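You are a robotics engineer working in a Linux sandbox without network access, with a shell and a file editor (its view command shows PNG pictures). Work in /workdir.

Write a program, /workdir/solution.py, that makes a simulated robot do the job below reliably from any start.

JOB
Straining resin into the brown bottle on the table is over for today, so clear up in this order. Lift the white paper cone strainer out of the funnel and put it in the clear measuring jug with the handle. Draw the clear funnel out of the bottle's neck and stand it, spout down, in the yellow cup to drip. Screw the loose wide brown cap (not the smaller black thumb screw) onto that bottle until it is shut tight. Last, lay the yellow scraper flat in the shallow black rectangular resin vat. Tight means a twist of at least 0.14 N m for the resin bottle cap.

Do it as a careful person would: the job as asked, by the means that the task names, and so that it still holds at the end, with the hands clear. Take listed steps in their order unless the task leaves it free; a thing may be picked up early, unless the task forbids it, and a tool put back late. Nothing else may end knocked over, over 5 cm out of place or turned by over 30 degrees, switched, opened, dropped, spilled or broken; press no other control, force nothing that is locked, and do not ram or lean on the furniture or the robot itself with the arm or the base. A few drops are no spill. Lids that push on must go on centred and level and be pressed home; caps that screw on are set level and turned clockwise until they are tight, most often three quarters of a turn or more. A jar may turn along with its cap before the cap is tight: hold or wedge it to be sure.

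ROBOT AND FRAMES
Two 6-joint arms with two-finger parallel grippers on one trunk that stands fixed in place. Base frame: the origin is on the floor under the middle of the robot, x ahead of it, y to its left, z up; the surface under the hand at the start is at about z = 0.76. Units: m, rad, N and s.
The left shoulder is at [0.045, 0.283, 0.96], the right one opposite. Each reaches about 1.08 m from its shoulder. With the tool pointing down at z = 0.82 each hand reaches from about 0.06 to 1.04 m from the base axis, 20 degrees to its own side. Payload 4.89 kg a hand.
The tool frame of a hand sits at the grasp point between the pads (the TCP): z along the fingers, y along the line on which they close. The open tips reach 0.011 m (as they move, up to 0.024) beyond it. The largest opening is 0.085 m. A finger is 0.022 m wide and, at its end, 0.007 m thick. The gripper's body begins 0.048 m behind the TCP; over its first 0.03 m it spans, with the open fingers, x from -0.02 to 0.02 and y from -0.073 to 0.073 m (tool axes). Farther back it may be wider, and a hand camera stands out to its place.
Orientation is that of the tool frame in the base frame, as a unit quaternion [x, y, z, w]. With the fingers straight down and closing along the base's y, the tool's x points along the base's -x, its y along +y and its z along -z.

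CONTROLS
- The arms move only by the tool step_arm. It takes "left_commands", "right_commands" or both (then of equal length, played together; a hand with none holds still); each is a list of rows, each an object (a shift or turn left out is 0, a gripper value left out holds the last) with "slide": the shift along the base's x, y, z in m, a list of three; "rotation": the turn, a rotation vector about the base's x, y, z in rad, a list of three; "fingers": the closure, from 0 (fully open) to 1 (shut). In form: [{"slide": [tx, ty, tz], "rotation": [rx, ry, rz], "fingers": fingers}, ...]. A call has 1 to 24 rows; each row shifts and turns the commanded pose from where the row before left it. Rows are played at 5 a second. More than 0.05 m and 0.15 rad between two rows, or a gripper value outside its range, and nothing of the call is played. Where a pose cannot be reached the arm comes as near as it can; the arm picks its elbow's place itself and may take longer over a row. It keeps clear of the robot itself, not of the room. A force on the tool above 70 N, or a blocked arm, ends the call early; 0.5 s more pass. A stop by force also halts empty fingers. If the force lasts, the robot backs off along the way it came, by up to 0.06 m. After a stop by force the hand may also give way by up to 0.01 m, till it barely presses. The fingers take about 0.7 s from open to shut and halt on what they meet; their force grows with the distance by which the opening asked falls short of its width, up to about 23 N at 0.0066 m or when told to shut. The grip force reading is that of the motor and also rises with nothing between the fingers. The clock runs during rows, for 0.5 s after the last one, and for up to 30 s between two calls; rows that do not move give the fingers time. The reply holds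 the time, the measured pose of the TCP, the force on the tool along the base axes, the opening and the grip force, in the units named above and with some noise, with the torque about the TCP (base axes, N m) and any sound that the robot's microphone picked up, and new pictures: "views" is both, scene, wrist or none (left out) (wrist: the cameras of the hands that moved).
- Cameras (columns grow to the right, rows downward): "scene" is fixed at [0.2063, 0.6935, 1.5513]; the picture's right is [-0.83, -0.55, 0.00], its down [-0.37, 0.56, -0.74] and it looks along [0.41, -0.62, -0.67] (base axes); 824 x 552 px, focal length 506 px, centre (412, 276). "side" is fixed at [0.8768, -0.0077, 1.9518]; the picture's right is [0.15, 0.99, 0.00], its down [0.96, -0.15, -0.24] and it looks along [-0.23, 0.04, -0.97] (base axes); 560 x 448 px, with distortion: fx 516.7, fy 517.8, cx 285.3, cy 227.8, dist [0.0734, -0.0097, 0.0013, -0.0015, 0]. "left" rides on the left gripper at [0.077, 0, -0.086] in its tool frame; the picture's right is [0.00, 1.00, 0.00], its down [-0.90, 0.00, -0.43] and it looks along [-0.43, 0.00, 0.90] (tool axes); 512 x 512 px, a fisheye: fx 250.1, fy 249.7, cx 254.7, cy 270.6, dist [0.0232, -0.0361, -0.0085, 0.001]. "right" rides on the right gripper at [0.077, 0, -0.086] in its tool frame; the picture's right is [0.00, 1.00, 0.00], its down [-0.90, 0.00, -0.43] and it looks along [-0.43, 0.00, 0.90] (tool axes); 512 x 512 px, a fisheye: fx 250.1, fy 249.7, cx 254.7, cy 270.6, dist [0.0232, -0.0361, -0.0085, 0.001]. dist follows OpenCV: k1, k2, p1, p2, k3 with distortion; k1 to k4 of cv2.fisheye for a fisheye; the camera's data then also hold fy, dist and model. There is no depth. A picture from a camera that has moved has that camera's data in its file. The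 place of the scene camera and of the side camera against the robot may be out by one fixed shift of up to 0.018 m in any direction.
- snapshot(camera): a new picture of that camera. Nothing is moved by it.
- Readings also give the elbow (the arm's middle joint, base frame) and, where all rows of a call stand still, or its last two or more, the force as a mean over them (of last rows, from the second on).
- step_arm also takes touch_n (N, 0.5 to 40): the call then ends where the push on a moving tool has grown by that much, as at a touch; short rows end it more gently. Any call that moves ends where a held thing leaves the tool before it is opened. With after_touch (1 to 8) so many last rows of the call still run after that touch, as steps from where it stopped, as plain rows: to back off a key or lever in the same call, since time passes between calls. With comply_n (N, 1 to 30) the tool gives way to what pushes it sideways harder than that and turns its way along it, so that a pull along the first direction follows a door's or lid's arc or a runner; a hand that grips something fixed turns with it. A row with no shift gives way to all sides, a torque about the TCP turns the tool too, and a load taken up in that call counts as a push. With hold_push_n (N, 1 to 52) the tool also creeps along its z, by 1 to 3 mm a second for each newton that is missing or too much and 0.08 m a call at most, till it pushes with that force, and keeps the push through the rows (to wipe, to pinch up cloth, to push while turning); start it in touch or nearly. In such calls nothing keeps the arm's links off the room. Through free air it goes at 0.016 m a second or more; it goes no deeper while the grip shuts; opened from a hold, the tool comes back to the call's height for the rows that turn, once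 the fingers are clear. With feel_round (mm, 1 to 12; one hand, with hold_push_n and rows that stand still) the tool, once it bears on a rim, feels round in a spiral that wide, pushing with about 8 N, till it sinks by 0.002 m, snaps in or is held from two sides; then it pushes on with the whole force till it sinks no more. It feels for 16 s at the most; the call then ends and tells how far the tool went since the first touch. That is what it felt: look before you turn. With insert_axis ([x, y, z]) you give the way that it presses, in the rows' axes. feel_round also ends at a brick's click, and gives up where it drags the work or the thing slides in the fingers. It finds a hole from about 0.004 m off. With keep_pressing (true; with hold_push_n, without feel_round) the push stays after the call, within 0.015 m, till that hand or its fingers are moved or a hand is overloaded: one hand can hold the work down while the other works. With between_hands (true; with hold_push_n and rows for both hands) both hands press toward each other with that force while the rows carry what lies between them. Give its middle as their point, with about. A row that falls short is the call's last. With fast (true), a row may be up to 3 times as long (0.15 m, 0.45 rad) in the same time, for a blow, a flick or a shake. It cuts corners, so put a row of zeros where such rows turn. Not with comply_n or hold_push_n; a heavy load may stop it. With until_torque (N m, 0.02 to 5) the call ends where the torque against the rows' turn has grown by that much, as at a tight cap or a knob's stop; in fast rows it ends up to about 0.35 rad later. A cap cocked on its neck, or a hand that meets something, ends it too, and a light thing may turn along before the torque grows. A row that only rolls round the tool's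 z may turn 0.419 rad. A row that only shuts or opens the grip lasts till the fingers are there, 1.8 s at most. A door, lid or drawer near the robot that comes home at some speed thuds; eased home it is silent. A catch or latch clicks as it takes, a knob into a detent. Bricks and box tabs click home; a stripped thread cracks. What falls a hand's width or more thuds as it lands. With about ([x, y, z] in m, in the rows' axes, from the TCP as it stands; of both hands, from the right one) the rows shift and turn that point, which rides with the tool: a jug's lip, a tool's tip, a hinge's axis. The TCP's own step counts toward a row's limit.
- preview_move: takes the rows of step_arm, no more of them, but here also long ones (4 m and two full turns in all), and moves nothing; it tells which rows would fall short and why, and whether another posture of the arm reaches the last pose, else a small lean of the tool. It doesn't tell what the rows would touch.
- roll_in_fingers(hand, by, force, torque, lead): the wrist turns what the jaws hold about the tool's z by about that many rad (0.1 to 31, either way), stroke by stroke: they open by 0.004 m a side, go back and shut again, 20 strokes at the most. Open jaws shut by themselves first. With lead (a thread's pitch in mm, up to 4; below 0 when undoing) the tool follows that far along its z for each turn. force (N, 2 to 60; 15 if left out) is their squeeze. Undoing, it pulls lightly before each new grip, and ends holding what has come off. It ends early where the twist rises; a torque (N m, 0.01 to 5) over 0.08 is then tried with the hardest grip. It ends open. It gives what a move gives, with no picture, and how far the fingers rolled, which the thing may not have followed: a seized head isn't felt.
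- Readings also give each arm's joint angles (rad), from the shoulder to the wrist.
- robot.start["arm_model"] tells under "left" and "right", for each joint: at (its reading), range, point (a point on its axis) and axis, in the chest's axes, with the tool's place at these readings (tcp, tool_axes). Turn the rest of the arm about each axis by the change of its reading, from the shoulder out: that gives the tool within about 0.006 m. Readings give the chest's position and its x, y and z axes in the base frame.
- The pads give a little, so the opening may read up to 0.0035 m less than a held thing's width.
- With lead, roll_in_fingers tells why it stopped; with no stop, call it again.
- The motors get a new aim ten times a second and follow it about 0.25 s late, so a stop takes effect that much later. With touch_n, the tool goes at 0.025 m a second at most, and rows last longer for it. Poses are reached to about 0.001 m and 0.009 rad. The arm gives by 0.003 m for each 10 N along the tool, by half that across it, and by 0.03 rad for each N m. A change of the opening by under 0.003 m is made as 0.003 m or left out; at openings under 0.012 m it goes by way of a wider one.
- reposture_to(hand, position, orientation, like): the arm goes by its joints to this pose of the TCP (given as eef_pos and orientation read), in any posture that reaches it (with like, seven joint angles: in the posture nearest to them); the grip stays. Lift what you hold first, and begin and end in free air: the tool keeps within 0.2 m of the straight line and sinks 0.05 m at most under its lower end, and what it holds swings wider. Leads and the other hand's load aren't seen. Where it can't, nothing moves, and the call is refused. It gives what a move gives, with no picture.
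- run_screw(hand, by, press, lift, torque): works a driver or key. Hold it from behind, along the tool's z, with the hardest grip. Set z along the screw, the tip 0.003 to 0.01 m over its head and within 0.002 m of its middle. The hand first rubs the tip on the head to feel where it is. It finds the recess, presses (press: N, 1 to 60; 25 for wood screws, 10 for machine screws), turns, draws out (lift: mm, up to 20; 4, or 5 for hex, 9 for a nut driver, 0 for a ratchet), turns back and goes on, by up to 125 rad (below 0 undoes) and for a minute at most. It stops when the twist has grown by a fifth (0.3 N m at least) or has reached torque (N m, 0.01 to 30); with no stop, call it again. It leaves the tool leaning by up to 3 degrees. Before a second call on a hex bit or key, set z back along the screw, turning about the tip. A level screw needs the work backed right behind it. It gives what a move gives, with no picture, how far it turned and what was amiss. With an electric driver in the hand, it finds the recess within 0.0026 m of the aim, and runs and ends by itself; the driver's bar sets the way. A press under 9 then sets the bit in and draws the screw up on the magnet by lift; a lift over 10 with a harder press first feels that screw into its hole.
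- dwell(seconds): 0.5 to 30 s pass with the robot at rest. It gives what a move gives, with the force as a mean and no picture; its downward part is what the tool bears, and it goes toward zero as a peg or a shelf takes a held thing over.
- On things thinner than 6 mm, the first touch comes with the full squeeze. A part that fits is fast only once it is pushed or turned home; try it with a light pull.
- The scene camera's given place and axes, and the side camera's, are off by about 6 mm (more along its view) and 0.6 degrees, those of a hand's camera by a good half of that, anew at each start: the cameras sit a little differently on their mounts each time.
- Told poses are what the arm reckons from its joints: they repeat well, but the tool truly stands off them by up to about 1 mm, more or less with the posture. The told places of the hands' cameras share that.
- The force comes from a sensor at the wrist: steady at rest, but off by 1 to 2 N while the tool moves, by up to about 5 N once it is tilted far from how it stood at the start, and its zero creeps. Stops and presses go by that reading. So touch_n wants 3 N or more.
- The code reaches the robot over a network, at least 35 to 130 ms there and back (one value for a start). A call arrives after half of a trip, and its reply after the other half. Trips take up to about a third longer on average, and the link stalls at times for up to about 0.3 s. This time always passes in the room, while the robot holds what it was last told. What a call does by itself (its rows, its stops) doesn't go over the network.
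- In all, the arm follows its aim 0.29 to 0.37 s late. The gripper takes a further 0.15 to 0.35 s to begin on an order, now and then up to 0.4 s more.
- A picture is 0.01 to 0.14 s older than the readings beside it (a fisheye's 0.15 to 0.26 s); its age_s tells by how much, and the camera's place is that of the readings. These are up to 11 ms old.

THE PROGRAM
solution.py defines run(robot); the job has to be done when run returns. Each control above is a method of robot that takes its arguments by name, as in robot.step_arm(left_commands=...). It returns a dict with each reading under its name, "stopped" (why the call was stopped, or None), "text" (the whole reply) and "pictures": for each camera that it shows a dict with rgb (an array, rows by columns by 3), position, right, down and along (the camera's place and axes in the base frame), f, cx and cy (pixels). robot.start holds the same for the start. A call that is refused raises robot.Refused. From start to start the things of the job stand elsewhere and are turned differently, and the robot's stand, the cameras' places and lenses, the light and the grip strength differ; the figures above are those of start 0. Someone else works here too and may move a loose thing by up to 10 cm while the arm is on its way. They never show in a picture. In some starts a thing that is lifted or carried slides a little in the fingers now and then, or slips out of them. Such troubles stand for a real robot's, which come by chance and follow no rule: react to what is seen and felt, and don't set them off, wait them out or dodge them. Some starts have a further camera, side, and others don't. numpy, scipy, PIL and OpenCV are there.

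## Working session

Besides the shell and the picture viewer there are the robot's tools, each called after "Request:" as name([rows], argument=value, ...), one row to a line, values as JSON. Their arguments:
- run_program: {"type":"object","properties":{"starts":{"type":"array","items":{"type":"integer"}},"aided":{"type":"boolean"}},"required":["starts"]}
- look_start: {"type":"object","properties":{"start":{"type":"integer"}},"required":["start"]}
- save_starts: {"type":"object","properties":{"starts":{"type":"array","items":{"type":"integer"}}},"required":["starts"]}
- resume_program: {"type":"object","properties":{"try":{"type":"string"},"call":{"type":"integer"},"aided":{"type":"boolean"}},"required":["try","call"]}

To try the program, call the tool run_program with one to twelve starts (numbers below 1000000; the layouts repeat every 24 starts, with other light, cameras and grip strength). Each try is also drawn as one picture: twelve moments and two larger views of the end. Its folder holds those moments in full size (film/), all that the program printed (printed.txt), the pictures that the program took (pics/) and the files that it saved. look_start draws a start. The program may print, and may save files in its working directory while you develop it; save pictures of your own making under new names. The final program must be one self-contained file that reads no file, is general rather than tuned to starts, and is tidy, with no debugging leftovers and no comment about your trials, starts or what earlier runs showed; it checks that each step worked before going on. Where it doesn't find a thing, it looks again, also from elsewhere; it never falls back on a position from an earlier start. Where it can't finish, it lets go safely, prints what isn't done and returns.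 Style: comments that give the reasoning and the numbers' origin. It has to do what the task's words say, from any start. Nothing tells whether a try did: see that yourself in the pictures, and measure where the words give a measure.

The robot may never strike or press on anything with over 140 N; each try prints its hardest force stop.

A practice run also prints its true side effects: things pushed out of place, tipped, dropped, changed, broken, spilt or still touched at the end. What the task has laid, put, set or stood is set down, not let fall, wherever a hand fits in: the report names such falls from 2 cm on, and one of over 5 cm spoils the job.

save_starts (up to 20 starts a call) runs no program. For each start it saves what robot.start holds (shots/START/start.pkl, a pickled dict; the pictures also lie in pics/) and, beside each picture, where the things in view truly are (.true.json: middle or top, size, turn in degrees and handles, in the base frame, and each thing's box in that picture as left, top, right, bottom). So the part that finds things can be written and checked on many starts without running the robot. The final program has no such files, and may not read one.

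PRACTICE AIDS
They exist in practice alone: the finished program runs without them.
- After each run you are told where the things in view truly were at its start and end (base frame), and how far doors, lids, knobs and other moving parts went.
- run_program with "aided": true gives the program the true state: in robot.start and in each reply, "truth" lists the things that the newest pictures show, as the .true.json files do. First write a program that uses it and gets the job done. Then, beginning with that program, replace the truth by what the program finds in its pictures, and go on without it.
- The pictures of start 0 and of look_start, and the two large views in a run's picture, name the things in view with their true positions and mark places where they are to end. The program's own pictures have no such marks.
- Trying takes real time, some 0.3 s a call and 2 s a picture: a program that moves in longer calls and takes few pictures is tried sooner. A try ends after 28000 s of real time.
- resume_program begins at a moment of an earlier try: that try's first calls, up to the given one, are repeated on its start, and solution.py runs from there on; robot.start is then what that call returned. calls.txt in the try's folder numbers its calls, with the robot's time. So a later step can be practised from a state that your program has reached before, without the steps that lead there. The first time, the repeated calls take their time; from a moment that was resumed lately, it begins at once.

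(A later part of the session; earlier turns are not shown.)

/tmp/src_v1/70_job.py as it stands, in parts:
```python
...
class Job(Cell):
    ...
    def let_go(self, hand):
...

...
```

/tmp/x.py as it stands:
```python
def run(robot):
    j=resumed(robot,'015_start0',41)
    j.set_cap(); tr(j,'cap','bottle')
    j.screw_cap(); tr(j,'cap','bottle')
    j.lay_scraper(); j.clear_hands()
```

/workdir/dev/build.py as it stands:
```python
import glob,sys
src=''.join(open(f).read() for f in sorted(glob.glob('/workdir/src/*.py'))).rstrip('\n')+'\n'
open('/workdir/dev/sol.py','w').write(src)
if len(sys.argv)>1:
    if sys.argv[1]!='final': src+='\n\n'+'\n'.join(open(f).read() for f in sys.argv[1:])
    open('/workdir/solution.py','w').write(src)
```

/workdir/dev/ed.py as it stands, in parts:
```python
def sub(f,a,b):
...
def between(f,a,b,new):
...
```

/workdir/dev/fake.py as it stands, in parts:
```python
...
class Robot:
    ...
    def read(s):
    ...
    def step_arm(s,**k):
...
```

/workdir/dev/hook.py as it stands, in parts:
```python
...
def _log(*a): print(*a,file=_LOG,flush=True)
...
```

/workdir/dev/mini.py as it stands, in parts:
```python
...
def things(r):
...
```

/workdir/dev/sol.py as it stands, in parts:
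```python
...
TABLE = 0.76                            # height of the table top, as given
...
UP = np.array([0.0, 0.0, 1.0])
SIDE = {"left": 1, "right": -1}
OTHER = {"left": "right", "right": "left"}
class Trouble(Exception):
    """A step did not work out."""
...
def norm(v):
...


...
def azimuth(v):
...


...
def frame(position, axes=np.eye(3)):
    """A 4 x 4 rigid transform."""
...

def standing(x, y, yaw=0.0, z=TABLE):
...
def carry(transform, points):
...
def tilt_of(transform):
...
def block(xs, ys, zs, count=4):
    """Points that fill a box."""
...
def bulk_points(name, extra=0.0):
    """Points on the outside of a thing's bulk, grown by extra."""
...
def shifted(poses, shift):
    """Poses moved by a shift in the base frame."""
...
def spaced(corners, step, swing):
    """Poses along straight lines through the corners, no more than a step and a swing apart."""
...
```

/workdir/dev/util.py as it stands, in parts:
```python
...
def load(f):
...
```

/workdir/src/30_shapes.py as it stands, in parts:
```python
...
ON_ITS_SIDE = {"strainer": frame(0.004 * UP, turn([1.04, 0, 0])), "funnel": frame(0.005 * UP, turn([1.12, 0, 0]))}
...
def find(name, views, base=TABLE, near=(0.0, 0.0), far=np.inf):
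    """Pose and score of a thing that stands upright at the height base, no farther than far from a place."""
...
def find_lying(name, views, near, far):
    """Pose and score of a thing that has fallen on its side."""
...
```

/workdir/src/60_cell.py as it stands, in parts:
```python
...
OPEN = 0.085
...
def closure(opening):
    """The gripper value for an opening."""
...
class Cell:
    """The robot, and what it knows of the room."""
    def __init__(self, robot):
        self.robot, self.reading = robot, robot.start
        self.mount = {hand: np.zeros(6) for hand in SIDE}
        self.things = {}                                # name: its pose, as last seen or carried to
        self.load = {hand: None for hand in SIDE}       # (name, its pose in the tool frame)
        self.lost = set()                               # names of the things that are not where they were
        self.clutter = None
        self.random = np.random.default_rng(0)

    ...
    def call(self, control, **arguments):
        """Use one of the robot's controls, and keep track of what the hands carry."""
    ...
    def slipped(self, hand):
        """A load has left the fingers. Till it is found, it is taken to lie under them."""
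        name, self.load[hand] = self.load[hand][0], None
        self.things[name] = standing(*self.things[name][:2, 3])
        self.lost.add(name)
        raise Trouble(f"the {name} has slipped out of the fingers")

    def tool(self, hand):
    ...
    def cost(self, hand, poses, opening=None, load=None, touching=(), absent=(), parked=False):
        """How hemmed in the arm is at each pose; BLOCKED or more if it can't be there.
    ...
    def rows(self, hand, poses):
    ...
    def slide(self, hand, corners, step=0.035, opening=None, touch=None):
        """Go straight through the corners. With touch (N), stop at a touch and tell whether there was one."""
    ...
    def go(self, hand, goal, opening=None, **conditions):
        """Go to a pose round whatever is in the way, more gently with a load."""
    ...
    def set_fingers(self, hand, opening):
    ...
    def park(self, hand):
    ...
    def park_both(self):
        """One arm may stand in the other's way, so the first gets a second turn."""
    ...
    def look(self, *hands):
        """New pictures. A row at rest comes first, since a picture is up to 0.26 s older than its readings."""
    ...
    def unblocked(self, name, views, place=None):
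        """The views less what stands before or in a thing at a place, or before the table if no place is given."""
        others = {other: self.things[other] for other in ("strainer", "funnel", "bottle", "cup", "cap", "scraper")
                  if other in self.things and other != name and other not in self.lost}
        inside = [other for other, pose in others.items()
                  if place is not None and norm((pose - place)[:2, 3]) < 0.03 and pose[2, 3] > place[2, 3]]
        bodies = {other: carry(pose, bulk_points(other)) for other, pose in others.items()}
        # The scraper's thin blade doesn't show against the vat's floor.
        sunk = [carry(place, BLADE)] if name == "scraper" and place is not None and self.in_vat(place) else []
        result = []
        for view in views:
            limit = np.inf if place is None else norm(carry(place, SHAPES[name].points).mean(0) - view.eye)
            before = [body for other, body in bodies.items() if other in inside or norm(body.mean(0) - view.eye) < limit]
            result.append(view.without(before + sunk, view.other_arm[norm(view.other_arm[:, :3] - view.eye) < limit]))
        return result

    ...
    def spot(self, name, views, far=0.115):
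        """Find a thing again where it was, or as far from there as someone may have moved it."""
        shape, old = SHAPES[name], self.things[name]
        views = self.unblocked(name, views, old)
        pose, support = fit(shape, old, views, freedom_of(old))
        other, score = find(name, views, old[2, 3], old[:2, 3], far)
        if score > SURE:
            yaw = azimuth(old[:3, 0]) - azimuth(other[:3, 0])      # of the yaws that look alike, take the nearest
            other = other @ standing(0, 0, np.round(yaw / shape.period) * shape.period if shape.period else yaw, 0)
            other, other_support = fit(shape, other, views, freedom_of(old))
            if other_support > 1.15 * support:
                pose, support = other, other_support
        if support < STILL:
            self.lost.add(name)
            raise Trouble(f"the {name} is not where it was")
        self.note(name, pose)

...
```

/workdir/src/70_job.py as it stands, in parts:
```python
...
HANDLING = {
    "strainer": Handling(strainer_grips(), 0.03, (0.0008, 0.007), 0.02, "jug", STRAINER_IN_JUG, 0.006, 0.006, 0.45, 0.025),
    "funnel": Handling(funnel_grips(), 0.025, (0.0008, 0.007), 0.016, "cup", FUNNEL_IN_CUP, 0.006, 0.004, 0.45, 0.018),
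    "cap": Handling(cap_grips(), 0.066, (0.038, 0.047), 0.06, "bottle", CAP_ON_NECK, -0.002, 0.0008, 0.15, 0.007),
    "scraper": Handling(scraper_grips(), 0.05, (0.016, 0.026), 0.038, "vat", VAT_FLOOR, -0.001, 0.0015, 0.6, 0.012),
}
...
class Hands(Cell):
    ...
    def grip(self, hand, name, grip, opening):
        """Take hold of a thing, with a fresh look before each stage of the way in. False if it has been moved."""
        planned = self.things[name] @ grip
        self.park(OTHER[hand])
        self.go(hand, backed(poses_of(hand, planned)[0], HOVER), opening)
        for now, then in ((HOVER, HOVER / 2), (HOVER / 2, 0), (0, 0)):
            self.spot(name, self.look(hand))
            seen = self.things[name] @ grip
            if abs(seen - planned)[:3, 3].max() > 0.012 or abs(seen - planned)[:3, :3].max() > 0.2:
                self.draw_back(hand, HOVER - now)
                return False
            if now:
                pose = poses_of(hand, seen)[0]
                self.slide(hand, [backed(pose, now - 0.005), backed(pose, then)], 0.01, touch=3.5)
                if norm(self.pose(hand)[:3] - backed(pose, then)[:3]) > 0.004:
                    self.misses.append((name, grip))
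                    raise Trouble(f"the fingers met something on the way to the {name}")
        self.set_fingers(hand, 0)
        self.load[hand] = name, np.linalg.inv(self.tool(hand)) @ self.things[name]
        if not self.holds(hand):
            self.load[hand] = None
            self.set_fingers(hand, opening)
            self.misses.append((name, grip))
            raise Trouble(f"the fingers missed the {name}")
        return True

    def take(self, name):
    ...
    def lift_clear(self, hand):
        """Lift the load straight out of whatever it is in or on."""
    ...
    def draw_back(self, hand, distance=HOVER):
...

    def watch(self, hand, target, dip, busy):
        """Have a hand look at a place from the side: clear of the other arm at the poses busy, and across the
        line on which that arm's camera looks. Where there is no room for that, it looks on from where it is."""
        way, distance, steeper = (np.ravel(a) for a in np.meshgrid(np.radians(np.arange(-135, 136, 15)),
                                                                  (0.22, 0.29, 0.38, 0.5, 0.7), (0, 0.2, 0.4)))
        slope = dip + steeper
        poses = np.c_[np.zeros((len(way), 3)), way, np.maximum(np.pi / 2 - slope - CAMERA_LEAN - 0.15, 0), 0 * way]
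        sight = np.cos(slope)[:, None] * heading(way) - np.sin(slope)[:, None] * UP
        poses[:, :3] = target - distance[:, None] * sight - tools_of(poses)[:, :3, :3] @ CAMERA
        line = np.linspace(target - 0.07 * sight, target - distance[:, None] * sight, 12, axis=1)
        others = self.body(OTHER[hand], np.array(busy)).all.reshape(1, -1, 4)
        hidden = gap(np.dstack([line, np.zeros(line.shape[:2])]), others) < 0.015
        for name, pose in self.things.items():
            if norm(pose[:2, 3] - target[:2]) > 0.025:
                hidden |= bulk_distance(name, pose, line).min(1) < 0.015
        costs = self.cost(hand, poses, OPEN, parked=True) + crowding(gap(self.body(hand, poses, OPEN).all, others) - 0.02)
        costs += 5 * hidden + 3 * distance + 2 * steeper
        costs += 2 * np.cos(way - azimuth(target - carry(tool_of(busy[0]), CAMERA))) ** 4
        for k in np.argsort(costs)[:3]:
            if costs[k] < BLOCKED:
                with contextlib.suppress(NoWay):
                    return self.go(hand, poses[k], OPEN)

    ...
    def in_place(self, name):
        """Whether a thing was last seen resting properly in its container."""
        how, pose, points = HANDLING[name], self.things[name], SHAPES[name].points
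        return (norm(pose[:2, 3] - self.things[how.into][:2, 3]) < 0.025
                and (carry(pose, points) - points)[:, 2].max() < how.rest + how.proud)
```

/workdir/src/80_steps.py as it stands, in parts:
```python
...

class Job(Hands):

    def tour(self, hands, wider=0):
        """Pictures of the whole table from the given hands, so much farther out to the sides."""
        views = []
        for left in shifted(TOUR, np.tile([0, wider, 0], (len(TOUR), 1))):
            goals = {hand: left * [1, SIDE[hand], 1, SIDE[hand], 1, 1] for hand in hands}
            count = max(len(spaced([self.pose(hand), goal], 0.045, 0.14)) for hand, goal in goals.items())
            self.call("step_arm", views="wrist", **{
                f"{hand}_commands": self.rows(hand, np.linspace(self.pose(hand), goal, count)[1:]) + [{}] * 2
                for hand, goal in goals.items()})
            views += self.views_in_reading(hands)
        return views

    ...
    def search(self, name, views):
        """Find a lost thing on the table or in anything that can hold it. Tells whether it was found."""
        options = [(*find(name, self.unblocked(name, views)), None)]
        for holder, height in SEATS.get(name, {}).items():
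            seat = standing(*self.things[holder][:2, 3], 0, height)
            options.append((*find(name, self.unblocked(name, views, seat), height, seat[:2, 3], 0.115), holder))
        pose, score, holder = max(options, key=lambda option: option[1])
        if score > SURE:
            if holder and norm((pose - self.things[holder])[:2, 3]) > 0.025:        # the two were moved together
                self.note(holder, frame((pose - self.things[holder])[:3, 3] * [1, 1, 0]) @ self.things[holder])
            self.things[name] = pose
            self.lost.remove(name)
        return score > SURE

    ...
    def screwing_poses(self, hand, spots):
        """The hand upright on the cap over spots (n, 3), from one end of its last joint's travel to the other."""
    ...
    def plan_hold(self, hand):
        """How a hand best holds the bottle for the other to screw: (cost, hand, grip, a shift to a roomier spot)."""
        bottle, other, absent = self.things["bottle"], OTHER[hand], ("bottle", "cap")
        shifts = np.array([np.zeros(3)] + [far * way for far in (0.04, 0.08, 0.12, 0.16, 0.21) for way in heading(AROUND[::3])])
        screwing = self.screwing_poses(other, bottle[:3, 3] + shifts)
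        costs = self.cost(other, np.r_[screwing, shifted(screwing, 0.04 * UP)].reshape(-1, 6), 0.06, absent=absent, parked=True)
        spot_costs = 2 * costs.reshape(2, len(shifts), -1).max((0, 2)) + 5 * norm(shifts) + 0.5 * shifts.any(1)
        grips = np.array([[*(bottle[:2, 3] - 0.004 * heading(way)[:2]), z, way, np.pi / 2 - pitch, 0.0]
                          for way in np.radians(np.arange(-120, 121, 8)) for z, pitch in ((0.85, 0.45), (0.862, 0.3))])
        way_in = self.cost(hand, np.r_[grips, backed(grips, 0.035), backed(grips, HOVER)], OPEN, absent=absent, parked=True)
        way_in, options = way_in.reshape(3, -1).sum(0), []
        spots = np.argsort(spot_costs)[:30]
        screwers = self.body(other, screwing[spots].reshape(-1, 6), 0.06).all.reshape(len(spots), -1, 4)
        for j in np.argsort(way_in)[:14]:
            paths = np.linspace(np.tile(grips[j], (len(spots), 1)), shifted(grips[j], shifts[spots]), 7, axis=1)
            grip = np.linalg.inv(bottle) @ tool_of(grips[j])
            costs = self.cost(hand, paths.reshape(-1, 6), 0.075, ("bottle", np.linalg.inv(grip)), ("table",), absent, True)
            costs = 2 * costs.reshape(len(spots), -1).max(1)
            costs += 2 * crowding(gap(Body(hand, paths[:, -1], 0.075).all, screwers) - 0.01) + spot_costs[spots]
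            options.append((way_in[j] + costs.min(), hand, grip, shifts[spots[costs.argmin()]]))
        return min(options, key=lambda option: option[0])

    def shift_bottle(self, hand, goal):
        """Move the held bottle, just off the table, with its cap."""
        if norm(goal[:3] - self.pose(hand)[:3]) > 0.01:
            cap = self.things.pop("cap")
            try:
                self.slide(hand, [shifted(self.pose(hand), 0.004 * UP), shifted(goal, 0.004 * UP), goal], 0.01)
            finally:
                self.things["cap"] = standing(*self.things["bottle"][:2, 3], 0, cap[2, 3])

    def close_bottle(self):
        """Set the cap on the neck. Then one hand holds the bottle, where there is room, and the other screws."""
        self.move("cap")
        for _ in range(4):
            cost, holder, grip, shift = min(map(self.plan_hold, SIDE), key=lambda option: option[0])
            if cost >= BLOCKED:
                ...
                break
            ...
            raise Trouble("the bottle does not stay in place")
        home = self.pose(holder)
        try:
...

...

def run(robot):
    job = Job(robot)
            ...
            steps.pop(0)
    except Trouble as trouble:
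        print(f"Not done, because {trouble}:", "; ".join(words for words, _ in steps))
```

View /workdir/out/m1.png

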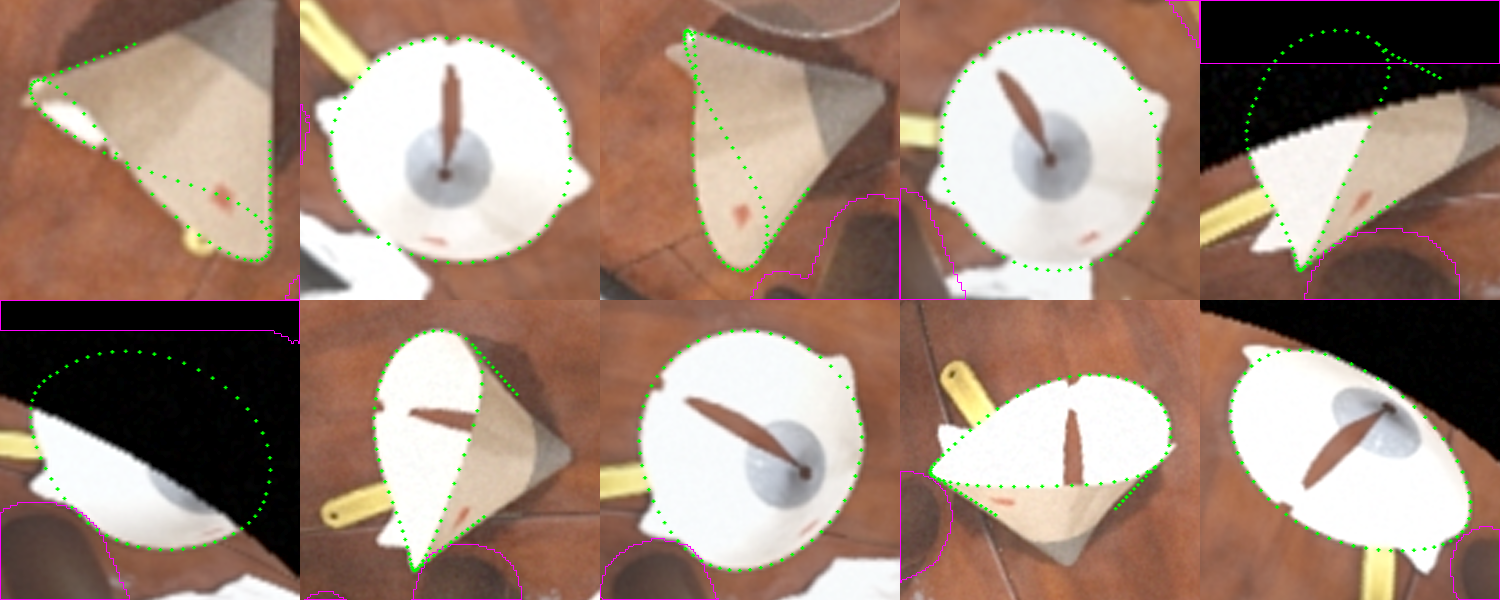

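```bash
cd /workdir; cp -r src /tmp/src_v3; cat > /tmp/e.py <<'EOF'
exec(open('dev/ed.py').read())
sub('60_cell.py','''        self.clutter = None
''','''        self.unsettled = set()                          # names of those that have fallen, and must be set down anew
        self.clutter = None
''')
sub('60_cell.py','''        self.lost.add(name)
        raise Trouble(f"the {name} has slipped''','''        self.lost.add(name)
        self.unsettled.add(name)
        raise Trouble(f"the {name} has slipped''')
sub('60_cell.py','''        others = {other: self.things[other] for other in ("strainer", "funnel", "bottle", "cup", "cap", "scraper")
                  if other in self.things and other != name and other not in self.lost}
''','''        opaque = ["strainer", "funnel", "bottle", "cup", "cap"] + ["scraper"] * (place is not None)
        others = {other: pose for other, pose in self.things.items() if other in opaque and other not in {name, *self.lost}}
''')
sub('60_cell.py','''        other, score = find(name, views, old[2, 3], old[:2, 3], far)
''','''        other, score = find(name, views, old[2, 3], old[:2, 3], far) if tilt_of(old) < 0.5 else (None, 0)
''')
sub('70_job.py','''    def watch(self''','''    def let_go(self, hand, opening):
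        self.load[hand] = None
        self.set_fingers(hand, opening)
        self.draw_back(hand)

    def set_down(self, hand):
        """Lower the load onto a free bit of the table nearby, and let go when it touches."""
        name = self.load[hand][0]
        height = carry(self.things[name], bulk_points(name))[:, 2].min() - TABLE
        shifts = block((-0.24, 0.24), (-0.24, 0.24), (-height, -height), 13)[::13]
        poses = shifted(self.pose(hand), shifts)
        costs = self.cost(hand, poses, touching=("table",)) + self.cost(hand, shifted(poses, 0.04 * UP))
        goal = poses[np.argmin(costs + 2 * norm(shifts))]
        self.go(hand, shifted(goal, 0.04 * UP))
        self.slide(hand, [shifted(goal, -0.02 * UP)], 0.005, touch=3)
        self.let_go(hand, HANDLING[name].opening)

    def watch(self''')
sub('70_job.py','''                self.load[hand] = None
                self.set_fingers(hand, how.release)
                self.things[name] = standing(*self.things[how.into][:2, 3], azimuth(self.things[name][:3, 0]), how.rest)
                self.draw_back(hand)
                return
''','''                self.unsettled.discard(name)
                self.let_go(hand, how.release)
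                self.things[name] = standing(*self.things[how.into][:2, 3], azimuth(self.things[name][:3, 0]), how.rest)
                return
''')
sub('70_job.py','''        return (norm(pose[:2, 3] - self.things[how.into][:2, 3]) < 0.025
''','''        return (name not in self.unsettled and norm(pose[:2, 3] - self.things[how.into][:2, 3]) < 0.025
''')
sub('80_steps.py','''class Job(Hands):
''','''class Job(Hands):

    def __init__(self, robot):
        super().__init__(robot)
        self.bottle_shift = np.zeros(3)     # how far the hands have moved the bottle from its place
''')
sub('80_steps.py','''        options = [(*find(name, self.unblocked(name, views)), None)]
''','''        clear, last = self.unblocked(name, views), self.things[name][:2, 3]
        options = [(*(find_lying(name, clear, last, 0.25) if name in ON_ITS_SIDE else find(name, clear)), None)]
''')
sub('80_steps.py','''            paths = np.linspace(np.tile(grips[j], (len(spots), 1)), shifted(grips[j], shifts[spots]), 7, axis=1)
''','''            paths = shifted(grips[j], np.linspace([-self.bottle_shift], shifts[spots], 7, axis=1))
''')
between('80_steps.py','    def shift_bottle','    def close_bottle','''    def shift_bottle(self, hand, shift):
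        """Move the held bottle, just off the table, with its cap."""
        if norm(shift) > 0.01:
            pose = self.pose(hand)
            try:
                self.slide(hand, shifted(pose, np.array([0.004 * UP, shift + 0.004 * UP, shift])).tolist(), 0.01)
            finally:
                shift = (self.pose(hand) - pose)[:3] * [1, 1, 0]
                self.bottle_shift = self.bottle_shift + shift
                self.things["cap"] = frame(shift) @ self.things["cap"]

''')
sub('80_steps.py','''shifted(pose, np.array([0.004 * UP, shift + 0.004 * UP, shift])).tolist()''','''[shifted(pose, step) for step in (0.004 * UP, shift + 0.004 * UP, shift)]''')
between('80_steps.py','        home = self.pose(holder)','def run(','''        try:
            self.shift_bottle(holder, shift)
            self.screw(OTHER[holder])
            self.park(OTHER[holder])
            self.shift_bottle(holder, -self.bottle_shift)
        finally:
            self.let_go(holder, OPEN)

    def screw(self, hand):
        pose = self.screwing_poses(hand, self.things["bottle"][None, :3, 3])[0, 4]
        self.go(hand, shifted(pose, 0.04 * UP), 0.06)
        self.spot("cap", self.look(hand), 0.03)
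        pose[:2] = self.things["cap"][:2, 3]
        self.slide(hand, [shifted(pose, 0.035 * UP), pose], 0.01)
        reply = self.call("roll_in_fingers", hand=hand, by=14, force=20, torque=0.25, lead=4)
        self.slide(hand, [shifted(self.pose(hand), 0.04 * UP), shifted(pose, 0.04 * UP)], 0.02, 0.06)
        self.spot("cap", self.look(hand), 0.03)
        if "torque asked" not in str(reply["stopped"]):
            raise Trouble("the cap does not tighten")

    def give_up(self):
        """Leave nothing in the fingers, and the hands out of the way."""
        for hand in SIDE:
            with contextlib.suppress(Trouble):
                if self.load[hand]:
                    self.lift_clear(hand)
                    self.set_down(hand)
        with contextlib.suppress(Trouble):
            self.park_both()


''')
sub('80_steps.py','''    except Trouble as trouble:
        print(''','''    except Trouble as trouble:
        job.give_up()
        print(''')
EOF
python /tmp/e.py
cat > dev/drop.py <<'EOF'
# ---- practice only: let go of the load somewhere on its way, to exercise the recovery
_DROPS={}; _R=np.random.default_rng(int(_time.time()*1000)%2**31); _slide=Cell.slide
def _sl(self,hand,corners,step=0.035,opening=None,touch=None):
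    l=self.load[hand]
    if l and l[0] in DROP and _DROPS.get(l[0],0)<DROP[l[0]] and not touch and step>=0.02:
        _DROPS[l[0]]=_DROPS.get(l[0],0)+1
        P=spaced([self.pose(hand),*corners],step,3.5*step)[1:]; k=min(_R.integers(len(P)),20); rows=self.rows(hand,P[:k+3]); rows[k]['fingers']=closure(HANDLING[l[0]].opening)
        self.reading=self.robot.step_arm(**{hand+'_commands':rows}); _N[0]+=1
        self.things[l[0]]=self.tool(hand)@l[1]
        _log(f'#{_N[0]} NOTE forced drop',l[0],self.things[l[0]][:3,3].round(3))
        self.slipped(hand)
    return _slide(self,hand,corners,step,opening,touch)
Cell.slide=_sl
EOF
cat dev/lg.py; cat dev/fk.sh; python dev/build.py; timeout 500 python dev/fake.py 0 16 2>&1 | tail -8 | cut -c1-250
```

```text
"compact view of logs: lg.py [-a] run-prefix"
import sys,glob,re
A=sys.argv[1:]; full='-a' in A; A=[a for a in A if a!='-a']
runs=sorted(glob.glob('/workdir/runs/*')); pre=A[0] if A else runs[-1].split('/')[-1][:3]
for r in runs:
    if not r.split('/')[-1].startswith(pre): continue
    print('==',r.split('/')[-1]); plan=[]; lastr=''
    for l in open(r+'/log.txt'):
        if 'joints allow' in l: continue
        l=l.rstrip(); e=re.search(r'err (\[.*?\])',l); big=e and max(map(abs,eval(e.group(1))))>4
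        sc=re.search(r'\[\((\d\.\d+), (\d\.\d+)\)',l); low=sc and float(sc.group(1))*float(sc.group(2))<0.3
        m=re.search(r'plan_(pick|hold) \((\w+).*-> \((\S+) (\w+)',l)
        if m: plan.append(f'{m.group(2)[:4]}:{m.group(4)[0]}{float(m.group(3)):.1f}')
        ck=re.search(r'(?:check_load|spot).*-> (\d\.\d+)',l)
        if not full and 'RAISED' in l and l.split('RAISED')[1]==lastr: continue
        if 'RAISED' in l: lastr=l.split('RAISED')[1]
        elif 'recover' in l: lastr=''
        if 'roll_in' in l and 'torque asked' in l: plan.append('roll'+l.split('rolled: ')[1][:3]); continue
        if full or 'RAISED' in l or ('STOP' in l and "['touch']" not in l) or 'False' in l or big or low or (ck and float(ck.group(1))<0.43) or ' sup ' in l or 'NOTE' in l:
            print('  ',re.sub(r' \[0\.0[15], 0\.0[15],[^\]]*\]','',l)[:230])
    print('   plan',*plan)
cd /workdir; (python dev/fake.py $* $(seq 0 11) > /tmp/a.txt 2>&1 &  sleep 2; python dev/fake.py $* $(seq 12 23) > /tmp/b.txt 2>&1; wait); cat /tmp/a.txt /tmp/b.txt | grep -v '^$'
0  str l 0.2 fun l 0.0 cap r 1.1 hl 3.3/0.08 hr 3.4/0.04 scr r 0.3 | arm:-0 | 181s cpu3
16  str l 0.2 fun r 0.1 cap r 1.6 hl 324.0/0.12 hr 10.0/0.16 scr r 1.7 | tub:24 spray:23 lamp:23 arm:0 | 181s cpu3
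```

```bash
cd /workdir; echo "DROP={'strainer':1,'funnel':2,'cap':2,'scraper':1}" > /tmp/x.py; python dev/build.py dev/hook.py /tmp/x.py dev/drop.py
```

```text
(no output)
```

Request:
run_program(starts=[13,17,18,19,21,22], aided=true)

```text
start 13: the program ran to its end; ended at 196 s after 69 calls; force stops 0; side effects: none; picture: runs/022_start13/film.png
truly, at the start (base frame, m): paint strainer middle [0.825, 0.113, 0.98], turned 57.0 degrees; measuring jug middle [0.577, 0.398, 0.832], turned 117.0 degrees; funnel middle [0.827, 0.117, 0.934], turned 57.0 degrees; plastic beaker top [0.53, 0.001, 0.764], turned 152.0 degrees; grey resin bottle middle [0.825, 0.113, 0.844], turned 16.0 degrees; plastic scraper middle [0.889, -0.249, 0.765], turned -142.0 degrees; vat top [0.689, -0.229, 0.764], turned -91.0 degrees
truly, at the end (base frame, m): paint strainer middle [0.583, 0.386, 0.891], turned 16.0 degrees; measuring jug middle [0.577, 0.398, 0.832], turned 117.0 degrees; funnel middle [0.876, 0.047, 0.803], turned -37.0 degrees; plastic beaker top [0.53, 0.001, 0.764], turned 152.0 degrees; grey resin bottle middle [0.825, 0.113, 0.844], turned 16.0 degrees; plastic scraper middle [0.889, -0.249, 0.765], turned -142.0 degrees; vat top [0.689, -0.229, 0.764], turned -91.0 degrees
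truly, parts that move: spray trigger turns from 0 (shut) to 26 (open) degrees: -0 at the start, -0 to -0 on the way, -0 at the end; left vat clamp turns from 0 (shut) to 90 (open) degrees: 0 at the start, 0 to 0 on the way, 0 at the end; printer clean button slides from 0 (shut) to 2 (open) mm: -0 at the start, -0 to -0 on the way, -0 at the end; right vat clamp turns from 0 (shut) to 90 (open) degrees: 0 at the start, 0 to 0 on the way, 0 at the end; printer power switch slides from 0 (shut) to 9 (open) mm: -0 at the start, -0 to -0 on the way, -0 at the end; lamp swing arm turns from 0 (shut) to 80 (open) degrees: 0 at the start, 0 to 0 on the way, 0 at the end; printer carriage slides from -88 (shut) to 55 (open) mm: -0 at the start, -0 to -0 on the way, -0 at the end; easel back leg turns from 0 (shut) to 34 (open) degrees: -0 at the start, -0 to -0 on the way, -0 at the end
Not done, because no hand can get at the funnel: stand the funnel in the cup; screw the cap onto the bottle; lay the scraper in the vat; take the hands away

start 17: the program ran to its end; ended at 212 s after 76 calls; force stops 0; side effects: none; picture: runs/022_start17/film.png
truly, at the start (base frame, m): paint strainer middle [0.733, 0.066, 0.98], turned 167.0 degrees; measuring jug middle [0.636, 0.433, 0.832], turned 55.0 degrees; funnel middle [0.729, 0.067, 0.934], turned 167.0 degrees; plastic beaker top [0.524, -0.347, 0.764], turned 34.0 degrees; grey resin bottle middle [0.733, 0.066, 0.844], turned 125.0 degrees; plastic scraper middle [0.744, -0.192, 0.765], turned -71.0 degrees; vat top [0.856, -0.372, 0.764], turned -31.0 degrees
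truly, at the end (base frame, m): paint strainer middle [0.626, 0.422, 0.891], turned -178.0 degrees; measuring jug middle [0.636, 0.433, 0.832], turned 55.0 degrees; funnel middle [0.739, -0.021, 0.803], turned -168.0 degrees; plastic beaker top [0.524, -0.347, 0.764], turned 34.0 degrees; grey resin bottle middle [0.733, 0.066, 0.844], turned 125.0 degrees; plastic scraper middle [0.744, -0.192, 0.765], turned -71.0 degrees; vat top [0.856, -0.372, 0.764], turned -31.0 degrees; plastic cup middle [0.524, -0.347, 0.81], turned 34.0 degrees
truly, parts that move: spray trigger turns from 0 (shut) to 26 (open) degrees: -0 at the start, -0 to -0 on the way, -0 at the end; easel back leg turns from 0 (shut) to 34 (open) degrees: -0 at the start, -0 to -0 on the way, -0 at the end; left vat clamp turns from 0 (shut) to 90 (open) degrees: 0 at the start, 0 to 0 on the way, 0 at the end; printer carriage slides from -88 (shut) to 55 (open) mm: -0 at the start, -0 to -0 on the way, -0 at the end; printer clean button slides from 0 (shut) to 2 (open) mm: -0 at the start, -0 to -0 on the way, -0 at the end; printer print button slides from 0 (shut) to 2 (open) mm: -0 at the start, -0 to -0 on the way, -0 at the end; right vat clamp turns from 0 (shut) to 90 (open) degrees: 0 at the start, 0 to 0 on the way, 0 at the end; printer power switch slides from 0 (shut) to 9 (open) mm: -0 at the start, -0 to -0 on the way, -0 at the end
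Not done, because no hand can get at the funnel: stand the funnel in the cup; screw the cap onto the bottle; lay the scraper in the vat; take the hands away

start 18: the program ran to its end; ended at 69 s after 17 calls; force stops 0; side effects: none; picture: runs/022_start18/film.png
truly, at the start (base frame, m): paint strainer middle [0.842, 0.046, 0.98], turned -106.0 degrees; measuring jug middle [0.519, 0.499, 0.832], turned -80.0 degrees; funnel middle [0.841, 0.042, 0.934], turned -106.0 degrees; plastic beaker top [0.474, -0.14, 0.764], turned 139.0 degrees; grey resin bottle middle [0.842, 0.046, 0.844], turned -147.0 degrees; plastic scraper middle [0.745, -0.015, 0.765], turned -88.0 degrees; vat top [0.868, -0.266, 0.764], turned -57.0 degrees; plastic cup middle [0.474, -0.14, 0.81], turned 139.0 degrees
truly, at the end (base frame, m): paint strainer middle [0.842, 0.046, 0.98], turned -106.0 degrees; measuring jug middle [0.519, 0.499, 0.832], turned -80.0 degrees; funnel middle [0.841, 0.042, 0.934], turned -106.0 degrees; plastic beaker top [0.474, -0.14, 0.764], turned 139.0 degrees; grey resin bottle middle [0.842, 0.046, 0.844], turned -147.0 degrees; plastic scraper middle [0.745, -0.015, 0.765], turned -88.0 degrees; vat top [0.868, -0.266, 0.764], turned -57.0 degrees; wash tub lid middle [0.765, -0.512, 0.852], turned -90.0 degrees
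truly, parts that move: spray trigger turns from 0 (shut) to 26 (open) degrees: -0 at the start, -0 to -0 on the way, -0 at the end; easel back leg turns from 0 (shut) to 34 (open) degrees: -0 at the start, -0 to -0 on the way, -0 at the end; curing box door turns from 0 (shut) to 105 (open) degrees: 0 at the start, 0 to 0 on the way, 0 at the end
Not done, because no hand can get at the strainer: put the strainer in the jug; stand the funnel in the cup; screw the cap onto the bottle; lay the scraper in the vat; take the hands away

start 19: the program ran to its end; ended at 225 s after 78 calls; force stops 0; side effects: funnel was dropped, not set down; strainer was dropped, not set down; picture: runs/022_start19/film.png
truly, at the start (base frame, m): paint strainer middle [0.772, -0.121, 0.98], turned 12.0 degrees; measuring jug middle [0.589, 0.526, 0.832], turned 94.0 degrees; funnel middle [0.776, -0.12, 0.934], turned 12.0 degrees; plastic beaker top [0.501, -0.257, 0.764], turned -13.0 degrees; grey resin bottle middle [0.772, -0.121, 0.844], turned -29.0 degrees; plastic scraper middle [0.596, 0.132, 0.765], turned 163.0 degrees; vat top [0.84, -0.284, 0.764], turned 5.0 degrees; plastic cup middle [0.501, -0.257, 0.81], turned -13.0 degrees
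truly, at the end (base frame, m): paint strainer middle [0.588, 0.511, 0.891], turned 0.0 degrees; measuring jug middle [0.589, 0.526, 0.832], turned 94.0 degrees; funnel middle [0.633, -0.008, 0.803], turned -31.0 degrees; plastic beaker top [0.501, -0.257, 0.764], turned -13.0 degrees; grey resin bottle middle [0.772, -0.122, 0.844], turned -29.0 degrees; plastic scraper middle [0.596, 0.132, 0.765], turned 163.0 degrees; vat top [0.84, -0.284, 0.764], turned 5.0 degrees; plastic cup middle [0.501, -0.257, 0.81], turned -13.0 degrees; wash tub lid middle [0.765, -0.512, 0.852], turned -90.0 degrees
truly, parts that move: spray trigger turns from 0 (shut) to 26 (open) degrees: -0 at the start, -0 to -0 on the way, -0 at the end; easel back leg turns from 0 (shut) to 34 (open) degrees: -0 at the start, -0 to -0 on the way, -0 at the end; lamp swing arm turns from 0 (shut) to 80 (open) degrees: 0 at the start, 0 to 0 on the way, 0 at the end; right vat clamp turns from 0 (shut) to 90 (open) degrees: 0 at the start, 0 to 0 on the way, 0 at the end; printer power switch slides from 0 (shut) to 9 (open) mm: -0 at the start, -0 to -0 on the way, -0 at the end; printer clean button slides from 0 (shut) to 2 (open) mm: -0 at the start, -0 to -0 on the way, -0 at the end; printer print button slides from 0 (shut) to 2 (open) mm: -0 at the start, -0 to -0 on the way, -0 at the end
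Not done, because no hand can get at the funnel: stand the funnel in the cup; screw the cap onto the bottle; lay the scraper in the vat; take the hands away

start 21: the program ran to its end; ended at 196 s after 72 calls; force stops 0; side effects: none; picture: runs/022_start21/film.png
truly, at the start (base frame, m): paint strainer middle [0.71, -0.075, 0.98], turned 141.0 degrees; measuring jug middle [0.696, 0.25, 0.832], turned 99.0 degrees; funnel middle [0.707, -0.072, 0.934], turned 141.0 degrees; plastic beaker top [0.543, -0.044, 0.764], turned -5.0 degrees; grey resin bottle middle [0.71, -0.075, 0.844], turned 99.0 degrees; plastic scraper middle [0.923, -0.353, 0.765], turned -89.0 degrees; vat top [0.682, -0.413, 0.764], turned 4.0 degrees; resin vat middle [0.682, -0.413, 0.773], turned 4.0 degrees; wash tub lid middle [0.815, -0.562, 0.852], turned -90.0 degrees; spray trigger middle [0.921, -0.516, 0.924], turned to -0.0 degrees (shut 0.0, open 26.0)
truly, at the end (base frame, m): paint strainer middle [0.697, 0.238, 0.89], turned 144.0 degrees; measuring jug middle [0.696, 0.25, 0.832], turned 99.0 degrees; funnel middle [0.773, 0.047, 0.803], turned 165.0 degrees; plastic beaker top [0.543, -0.044, 0.764], turned -5.0 degrees; grey resin bottle middle [0.71, -0.076, 0.844], turned 99.0 degrees; plastic scraper middle [0.923, -0.353, 0.765], turned -89.0 degrees; vat top [0.682, -0.413, 0.764], turned 4.0 degrees
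truly, parts that move: spray trigger turns from 0 (shut) to 26 (open) degrees: -0 at the start, -0 to -0 on the way, -0 at the end; right vat clamp turns from 0 (shut) to 90 (open) degrees: 0 at the start, 0 to 0 on the way, 0 at the end; printer print button slides from 0 (shut) to 2 (open) mm: -0 at the start, -0 to -0 on the way, -0 at the end; printer power switch slides from 0 (shut) to 9 (open) mm: -0 at the start, -0 to -0 on the way, -0 at the end; printer clean button slides from 0 (shut) to 2 (open) mm: -0 at the start, -0 to -0 on the way, -0 at the end; middle table drawer slides from 0 (shut) to 330 (open) mm: 0 at the start, 0 to 0 on the way, 0 at the end; easel back leg turns from 0 (shut) to 34 (open) degrees: -0 at the start, -0 to -0 on the way, -0 at the end; left table drawer slides from 0 (shut) to 330 (open) mm: 0 at the start, 0 to 0 on the way, 0 at the end
Not done, because no hand can get at the funnel: stand the funnel in the cup; screw the cap onto the bottle; lay the scraper in the vat; take the hands away

start 22: the program ran to its end; ended at 648 s after 257 calls; force stops 0; side effects: funnel was dropped, not set down; resin bottle/cap was dropped, not set down; picture: runs/022_start22/film.png
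truly, at the start (base frame, m): paint strainer middle [0.761, 0.063, 0.98], turned 56.0 degrees; measuring jug middle [0.482, 0.23, 0.832], turned 179.0 degrees; funnel middle [0.764, 0.067, 0.934], turned 56.0 degrees; plastic beaker top [0.457, -0.052, 0.764], turned 95.0 degrees; grey resin bottle middle [0.761, 0.063, 0.844], turned 14.0 degrees; plastic scraper middle [0.647, -0.089, 0.765], turned -54.0 degrees; vat top [0.52, -0.4, 0.764], turned -12.0 degrees; plastic cup middle [0.457, -0.052, 0.81], turned 95.0 degrees
truly, at the end (base frame, m): paint strainer middle [0.496, 0.229, 0.891], turned 40.0 degrees; measuring jug middle [0.482, 0.23, 0.832], turned 179.0 degrees; funnel middle [0.459, -0.051, 0.835], turned 61.0 degrees; plastic beaker top [0.454, -0.054, 0.764], turned 97.0 degrees; grey resin bottle middle [0.763, 0.064, 0.844], turned 17.0 degrees; plastic scraper middle [0.52, -0.399, 0.767], turned -12.0 degrees; vat top [0.52, -0.4, 0.764], turned -12.0 degrees; resin vat middle [0.52, -0.4, 0.773], turned -12.0 degrees; wash tub lid middle [0.715, -0.512, 0.852], turned -90.0 degrees; spray trigger middle [0.821, -0.466, 0.924], turned to -0.0 degrees (shut 0.0, open 26.0)
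truly, parts that move: spray trigger turns from 0 (shut) to 26 (open) degrees: -0 at the start, -0 to -0 on the way, -0 at the end; easel back leg turns from 0 (shut) to 34 (open) degrees: -0 at the start, -0 to -0 on the way, -0 at the end; lamp swing arm turns from 0 (shut) to 80 (open) degrees: 0 at the start, 0 to 0 on the way, 0 at the end; left vat clamp turns from 0 (shut) to 90 (open) degrees: 0 at the start, 0 to 0 on the way, 0 at the end; printer carriage slides from -88 (shut) to 55 (open) mm: -0 at the start, -0 to -0 on the way, -0 at the end; right vat clamp turns from 0 (shut) to 90 (open) degrees: 0 at the start, 0 to 0 on the way, 0 at the end; printer home button slides from 0 (shut) to 2 (open) mm: -0 at the start, -0 to -0 on the way, -0 at the end; printer clean button slides from 0 (shut) to 2 (open) mm: -0 at the start, -0 to -0 on the way, -0 at the end
```

```bash
cd /workdir; python dev/lg.py 022 | cut -c1-200 | head -120
```

```text
== 022_start13
   #21 NOTE forced drop strainer [0.737 0.216 1.012]
   #21 bring (left 0.097) RAISED Trouble('the strainer has slipped out of the fingers')
   #27 t85 search (strainer) -> True NOTE strainer [0.722, 0.189, 0.765] tilt 61 yaw -155 | err [-2, -1, 2] tilt 61 yaw 26.0 [(0.72, 0.81), (0.57, 0.95)] cpu 5.2
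   #61 NOTE forced drop funnel [0.805 0.103 1.   ]
   #61 bring (left 0.088) RAISED Trouble('the funnel has slipped out of the fingers')
   #67 t184 search (funnel) -> True NOTE funnel [0.973, 0.228, 0.773] tilt 71 yaw 93 | err [141, 180, -16] tilt 180 yaw -37.0 [(0.71, 0.87), (0.49, 0.82)] cpu 3.6
   #67 move (funnel) RAISED Trouble('no hand can get at the funnel')
   #69 move (funnel) RAISED Trouble('no hand can get at the funnel')
   #69 move (funnel) RAISED Trouble('no hand can get at the funnel')
   #69 move (funnel) RAISED Trouble('no hand can get at the funnel')
   #69 move (funnel) RAISED Trouble('no hand can get at the funnel')
   plan stra:l0.1 stra:l1.6 funn:l0.0 funn:Ninf funn:Ninf funn:Ninf funn:Ninf funn:Ninf
== 022_start17
   #17 t56 funnel_seated () -> False [0.903, 1.005] [0.26 0.48 0.51 0.  ]
   #24 NOTE forced drop strainer [0.723 0.108 1.046]
   #24 bring (left 0.097) RAISED Trouble('the strainer has slipped out of the fingers')
   #30 t89 search (strainer) -> True NOTE strainer [0.731, 0.065, 0.92] tilt 9 yaw -11 | err [-1, -2, 3] tilt 10 yaw 171.0 [(0.56, 0.95), (0.48, 0.92)] cpu 4.8
   #68 NOTE forced drop funnel [0.71  0.028 1.004]
   #68 bring (left 0.088) RAISED Trouble('the funnel has slipped out of the fingers')
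   #74 t200 search (funnel) -> True NOTE funnel [0.916, 0.132, 0.781] tilt 69 yaw 87 | err [213, 150, -7] tilt 180 yaw -168.0 [(0.75, 0.61), (0.52, 0.81)] cpu 3.5
   #74 move (funnel) RAISED Trouble('no hand can get at the funnel')
   #76 move (funnel) RAISED Trouble('no hand can get at the funnel')
   #76 move (funnel) RAISED Trouble('no hand can get at the funnel')
   #76 move (funnel) RAISED Trouble('no hand can get at the funnel')
   #76 move (funnel) RAISED Trouble('no hand can get at the funnel')
   plan stra:l0.1 stra:l0.1 funn:l0.0 funn:Ninf funn:Ninf funn:Ninf funn:Ninf funn:Ninf
== 022_start18
      sup [0.14 0.3 ] strainer [0.913, -0.598, 0.914] tilt 0 yaw 6 | err [71, -645, -3] tilt 0 yaw -106.0 [(0.51, 0.95), (0.44, 0.95)]
   #8 spot (strainer (.)) RAISED Trouble('the strainer is not where it was')
   #15 t57 search (strainer) -> True NOTE strainer [1.158, -0.597, 0.792] tilt 71 yaw 136 | err [356, -599, -168] tilt 0 yaw -106.0 [(0.48, 0.81), (0.32, 0.95)] cpu 3.5
   #15 move (strainer) RAISED Trouble('no hand can get at the strainer')
   #17 move (strainer) RAISED Trouble('no hand can get at the strainer')
   #17 move (strainer) RAISED Trouble('no hand can get at the strainer')
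   #17 move (strainer) RAISED Trouble('no hand can get at the strainer')
   #17 move (strainer) RAISED Trouble('no hand can get at the strainer')
   plan stra:r1.2 stra:Ninf stra:Ninf stra:Ninf stra:Ninf stra:Ninf
== 022_start19
   #21 NOTE forced drop strainer [0.617 0.314 1.061]
   #21 bring (left 0.097) RAISED Trouble('the strainer has slipped out of the fingers')
   #27 t85 search (strainer) -> True NOTE strainer [0.625, 0.287, 0.764] tilt 61 yaw 6 | err [1, -1, 1] tilt 61 yaw 6.0 [(0.77, 0.75), (0.74, 0.75)] cpu 5.3
   #60 NOTE forced drop funnel [ 0.596 -0.186  0.95 ]
   #60 bring (right 0.088) RAISED Trouble('the funnel has slipped out of the fingers')
   #66 t180 search (funnel) -> True NOTE funnel [0.677, -0.03, 0.751] tilt 59 yaw -116 | err [16, -7, -30] tilt 180 yaw -31.0 [(0.63, 0.94), (0.41, 0.72)] cpu 3.4
      sup [0.34 0.34] funnel [0.677, -0.03, 0.751] tilt 59 yaw -116 | err [16, -7, -30] tilt 180 yaw -31.0 []
   #69 spot (funnel (.)) RAISED Trouble('the funnel is not where it was')
   #76 t213 search (funnel) -> True NOTE funnel [0.928, 0.179, 0.772] tilt 70 yaw 91 | err [339, 186, -17] tilt 180 yaw -31.0 [(0.5, 0.76), (0.49, 0.74)] cpu 3.2
   #76 move (funnel) RAISED Trouble('no hand can get at the funnel')
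   #78 move (funnel) RAISED Trouble('no hand can get at the funnel')
   #78 move (funnel) RAISED Trouble('no hand can get at the funnel')
   #78 move (funnel) RAISED Trouble('no hand can get at the funnel')
   plan stra:l0.1 stra:l0.1 funn:r0.0 funn:r0.0 funn:Ninf funn:Ninf funn:Ninf funn:Ninf
== 022_start21
   #21 NOTE forced drop strainer [ 0.651 -0.077  1.038]
   #21 bring (left 0.097) RAISED Trouble('the strainer has slipped out of the fingers')
   #27 t81 search (strainer) -> True NOTE strainer [0.711, -0.073, 0.918] tilt 9 yaw 139 | err [-1, 0, 0] tilt 9 yaw 139.0 [(0.72, 0.93), (0.62, 0.96)] cpu 5.1
   #64 NOTE forced drop funnel [ 0.712 -0.077  1.01 ]
   #64 bring (left 0.088) RAISED Trouble('the funnel has slipped out of the fingers')
   #70 t184 search (funnel) -> True NOTE funnel [0.949, 0.139, 0.785] tilt 67 yaw 87 | err [211, 92, -1] tilt 180 yaw 165.0 [(0.65, 0.85), (0.53, 0.79)] cpu 3.4
   #70 move (funnel) RAISED Trouble('no hand can get at the funnel')
   #72 move (funnel) RAISED Trouble('no hand can get at the funnel')
   #72 move (funnel) RAISED Trouble('no hand can get at the funnel')
   #72 move (funnel) RAISED Trouble('no hand can get at the funnel')
   #72 move (funnel) RAISED Trouble('no hand can get at the funnel')
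   plan stra:l0.1 stra:l0.1 funn:l0.0 funn:Ninf funn:Ninf funn:Ninf funn:Ninf funn:Ninf
== 022_start22
   #17 t56 funnel_seated () -> False [0.901, 1.003] [0.48 0.56 0.77 0.43]
   #24 NOTE forced drop strainer [0.534 0.206 0.95 ]
   #24 bring (left 0.097) RAISED Trouble('the strainer has slipped out of the fingers')
   #30 t91 search (strainer) -> True NOTE strainer [0.602, 0.171, 0.765] tilt 61 yaw 26 | err [0, -2, 2] tilt 61 yaw 26.0 [(0.77, 0.96), (0.57, 0.97)] cpu 4.9
   #48 t135 spot (jug) -> 0.410 jug [0.495, 0.232, 0.76] tilt 0 yaw 0 | err [-2, 2, 0] tilt 0 yaw 179.0
   #62 NOTE forced drop funnel [0.611 0.007 0.947]
   #62 bring (left 0.088) RAISED Trouble('the funnel has slipped out of the fingers')
   #68 t178 search (funnel) -> True NOTE funnel [0.607, 0.104, 0.766] tilt 64 yaw 17 | err [1, 1, -1] tilt 65 yaw 51.0 [(0.71, 0.88), (0.79, 0.75)] cpu 3.7
   #78 t201 check_load (right) -> 0.808 funnel [0.607, 0.109, 0.804] tilt 67 yaw 17 | err [1, 2, -6] tilt 68 yaw 48.0 w 0.0044
   #79 NOTE forced drop funnel [ 0.477 -0.029  0.919]
   #79 bring (right 0.088) RAISED Trouble('the funnel has slipped out of the fingers')
   #85 t223 search (funnel) -> True NOTE funnel [0.508, 0.047, 0.768] tilt 66 yaw -73 | err [-2, 0, 2] tilt 67 yaw 100.0 [(0.51, 0.91), (0.5, 0.71)] cpu 3.2
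   #121 NOTE forced drop cap [0.716 0.013 0.965]
   #121 bring (right 0.040) RAISED Trouble('the cap has slipped out of the fingers')
   #127 t316 search (cap) -> True NOTE cap [0.604, 0.043, 0.76] tilt 0 yaw 0 | err [1, 0, 0] tilt 180 yaw -145.0 [(0.8, 0.45), (0.57, 0.62)]
   #136 move (cap) RAISED Trouble('the cap has slipped out of the fingers')
   #143 t356 search (cap) -> True NOTE cap [0.604, 0.046, 0.76] tilt 0 yaw 0 [(0.8, 0.46), (0.53, 0.46)]
   #154 NOTE forced drop cap [0.602 0.047 0.99 ]
   #154 bring (left 0.040) RAISED Trouble('the cap has slipped out of the fingers')
   #160 t396 search (cap) -> True NOTE cap [0.591, 0.049, 0.76] tilt 0 yaw 0 | err [-1, 0, 0] tilt 0 yaw -67.0 [(0.79, 0.69), (0.54, 0.46)]
   #211 NOTE forced drop scraper [ 0.519 -0.399  0.806]
   #211 bring (right 0.043) RAISED Trouble('the scraper has slipped out of the fingers')
   #218 t556 search (scraper) -> True NOTE scraper [0.521, -0.399, 0.764] tilt 3 yaw -13 | err [0, 0, 2] tilt 0 yaw -14.0 [(0.85, 0.45), (0.57, 0.49)] cpu 3.0
   #227 move (scraper) RAISED Trouble('the scraper has slipped out of the fingers')
   #234 t597 search (scraper) -> True NOTE scraper [0.523, -0.399, 0.764] tilt 3 yaw -14 | err [0, 1, 2] tilt 0 yaw -14.0 [(0.82, 0.45), (0.58, 0.48)] cpu 2.9
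   #252 t636 check_load (right) -> 0.798 scraper [0.519, -0.398, 0.767] tilt 1 yaw -11 | err [-1, 1, 5] tilt 2 yaw -12.0 w 0.0224
   plan stra:l0.1 stra:l0.3 funn:l0.1 funn:r0.0 funn:l0.1 cap:r0.5 cap:l0.3 cap:l0.3 cap:l0.3 left:l209.1 righ:r2.4 roll7.6 scra:r0.2 scra:r0.0 scra:r0.0
```

```bash
cd /workdir; grep -B3 -A1 "left the tool" runs/021_*/log.txt | cut -c1-260 | grep -v joints | head -40; ls runs/021_start10; cat runs/021_start10/printed.txt | head -5
```

```text
calls.txt
film
film.png
log.txt
pics
printed.txt
solution.py
state.pkl
survey.pkl
Not done, because the strainer is not where it was: put the strainer in the jug; stand the funnel in the cup; screw the cap onto the bottle; lay the scraper in the vat; take the hands away
```

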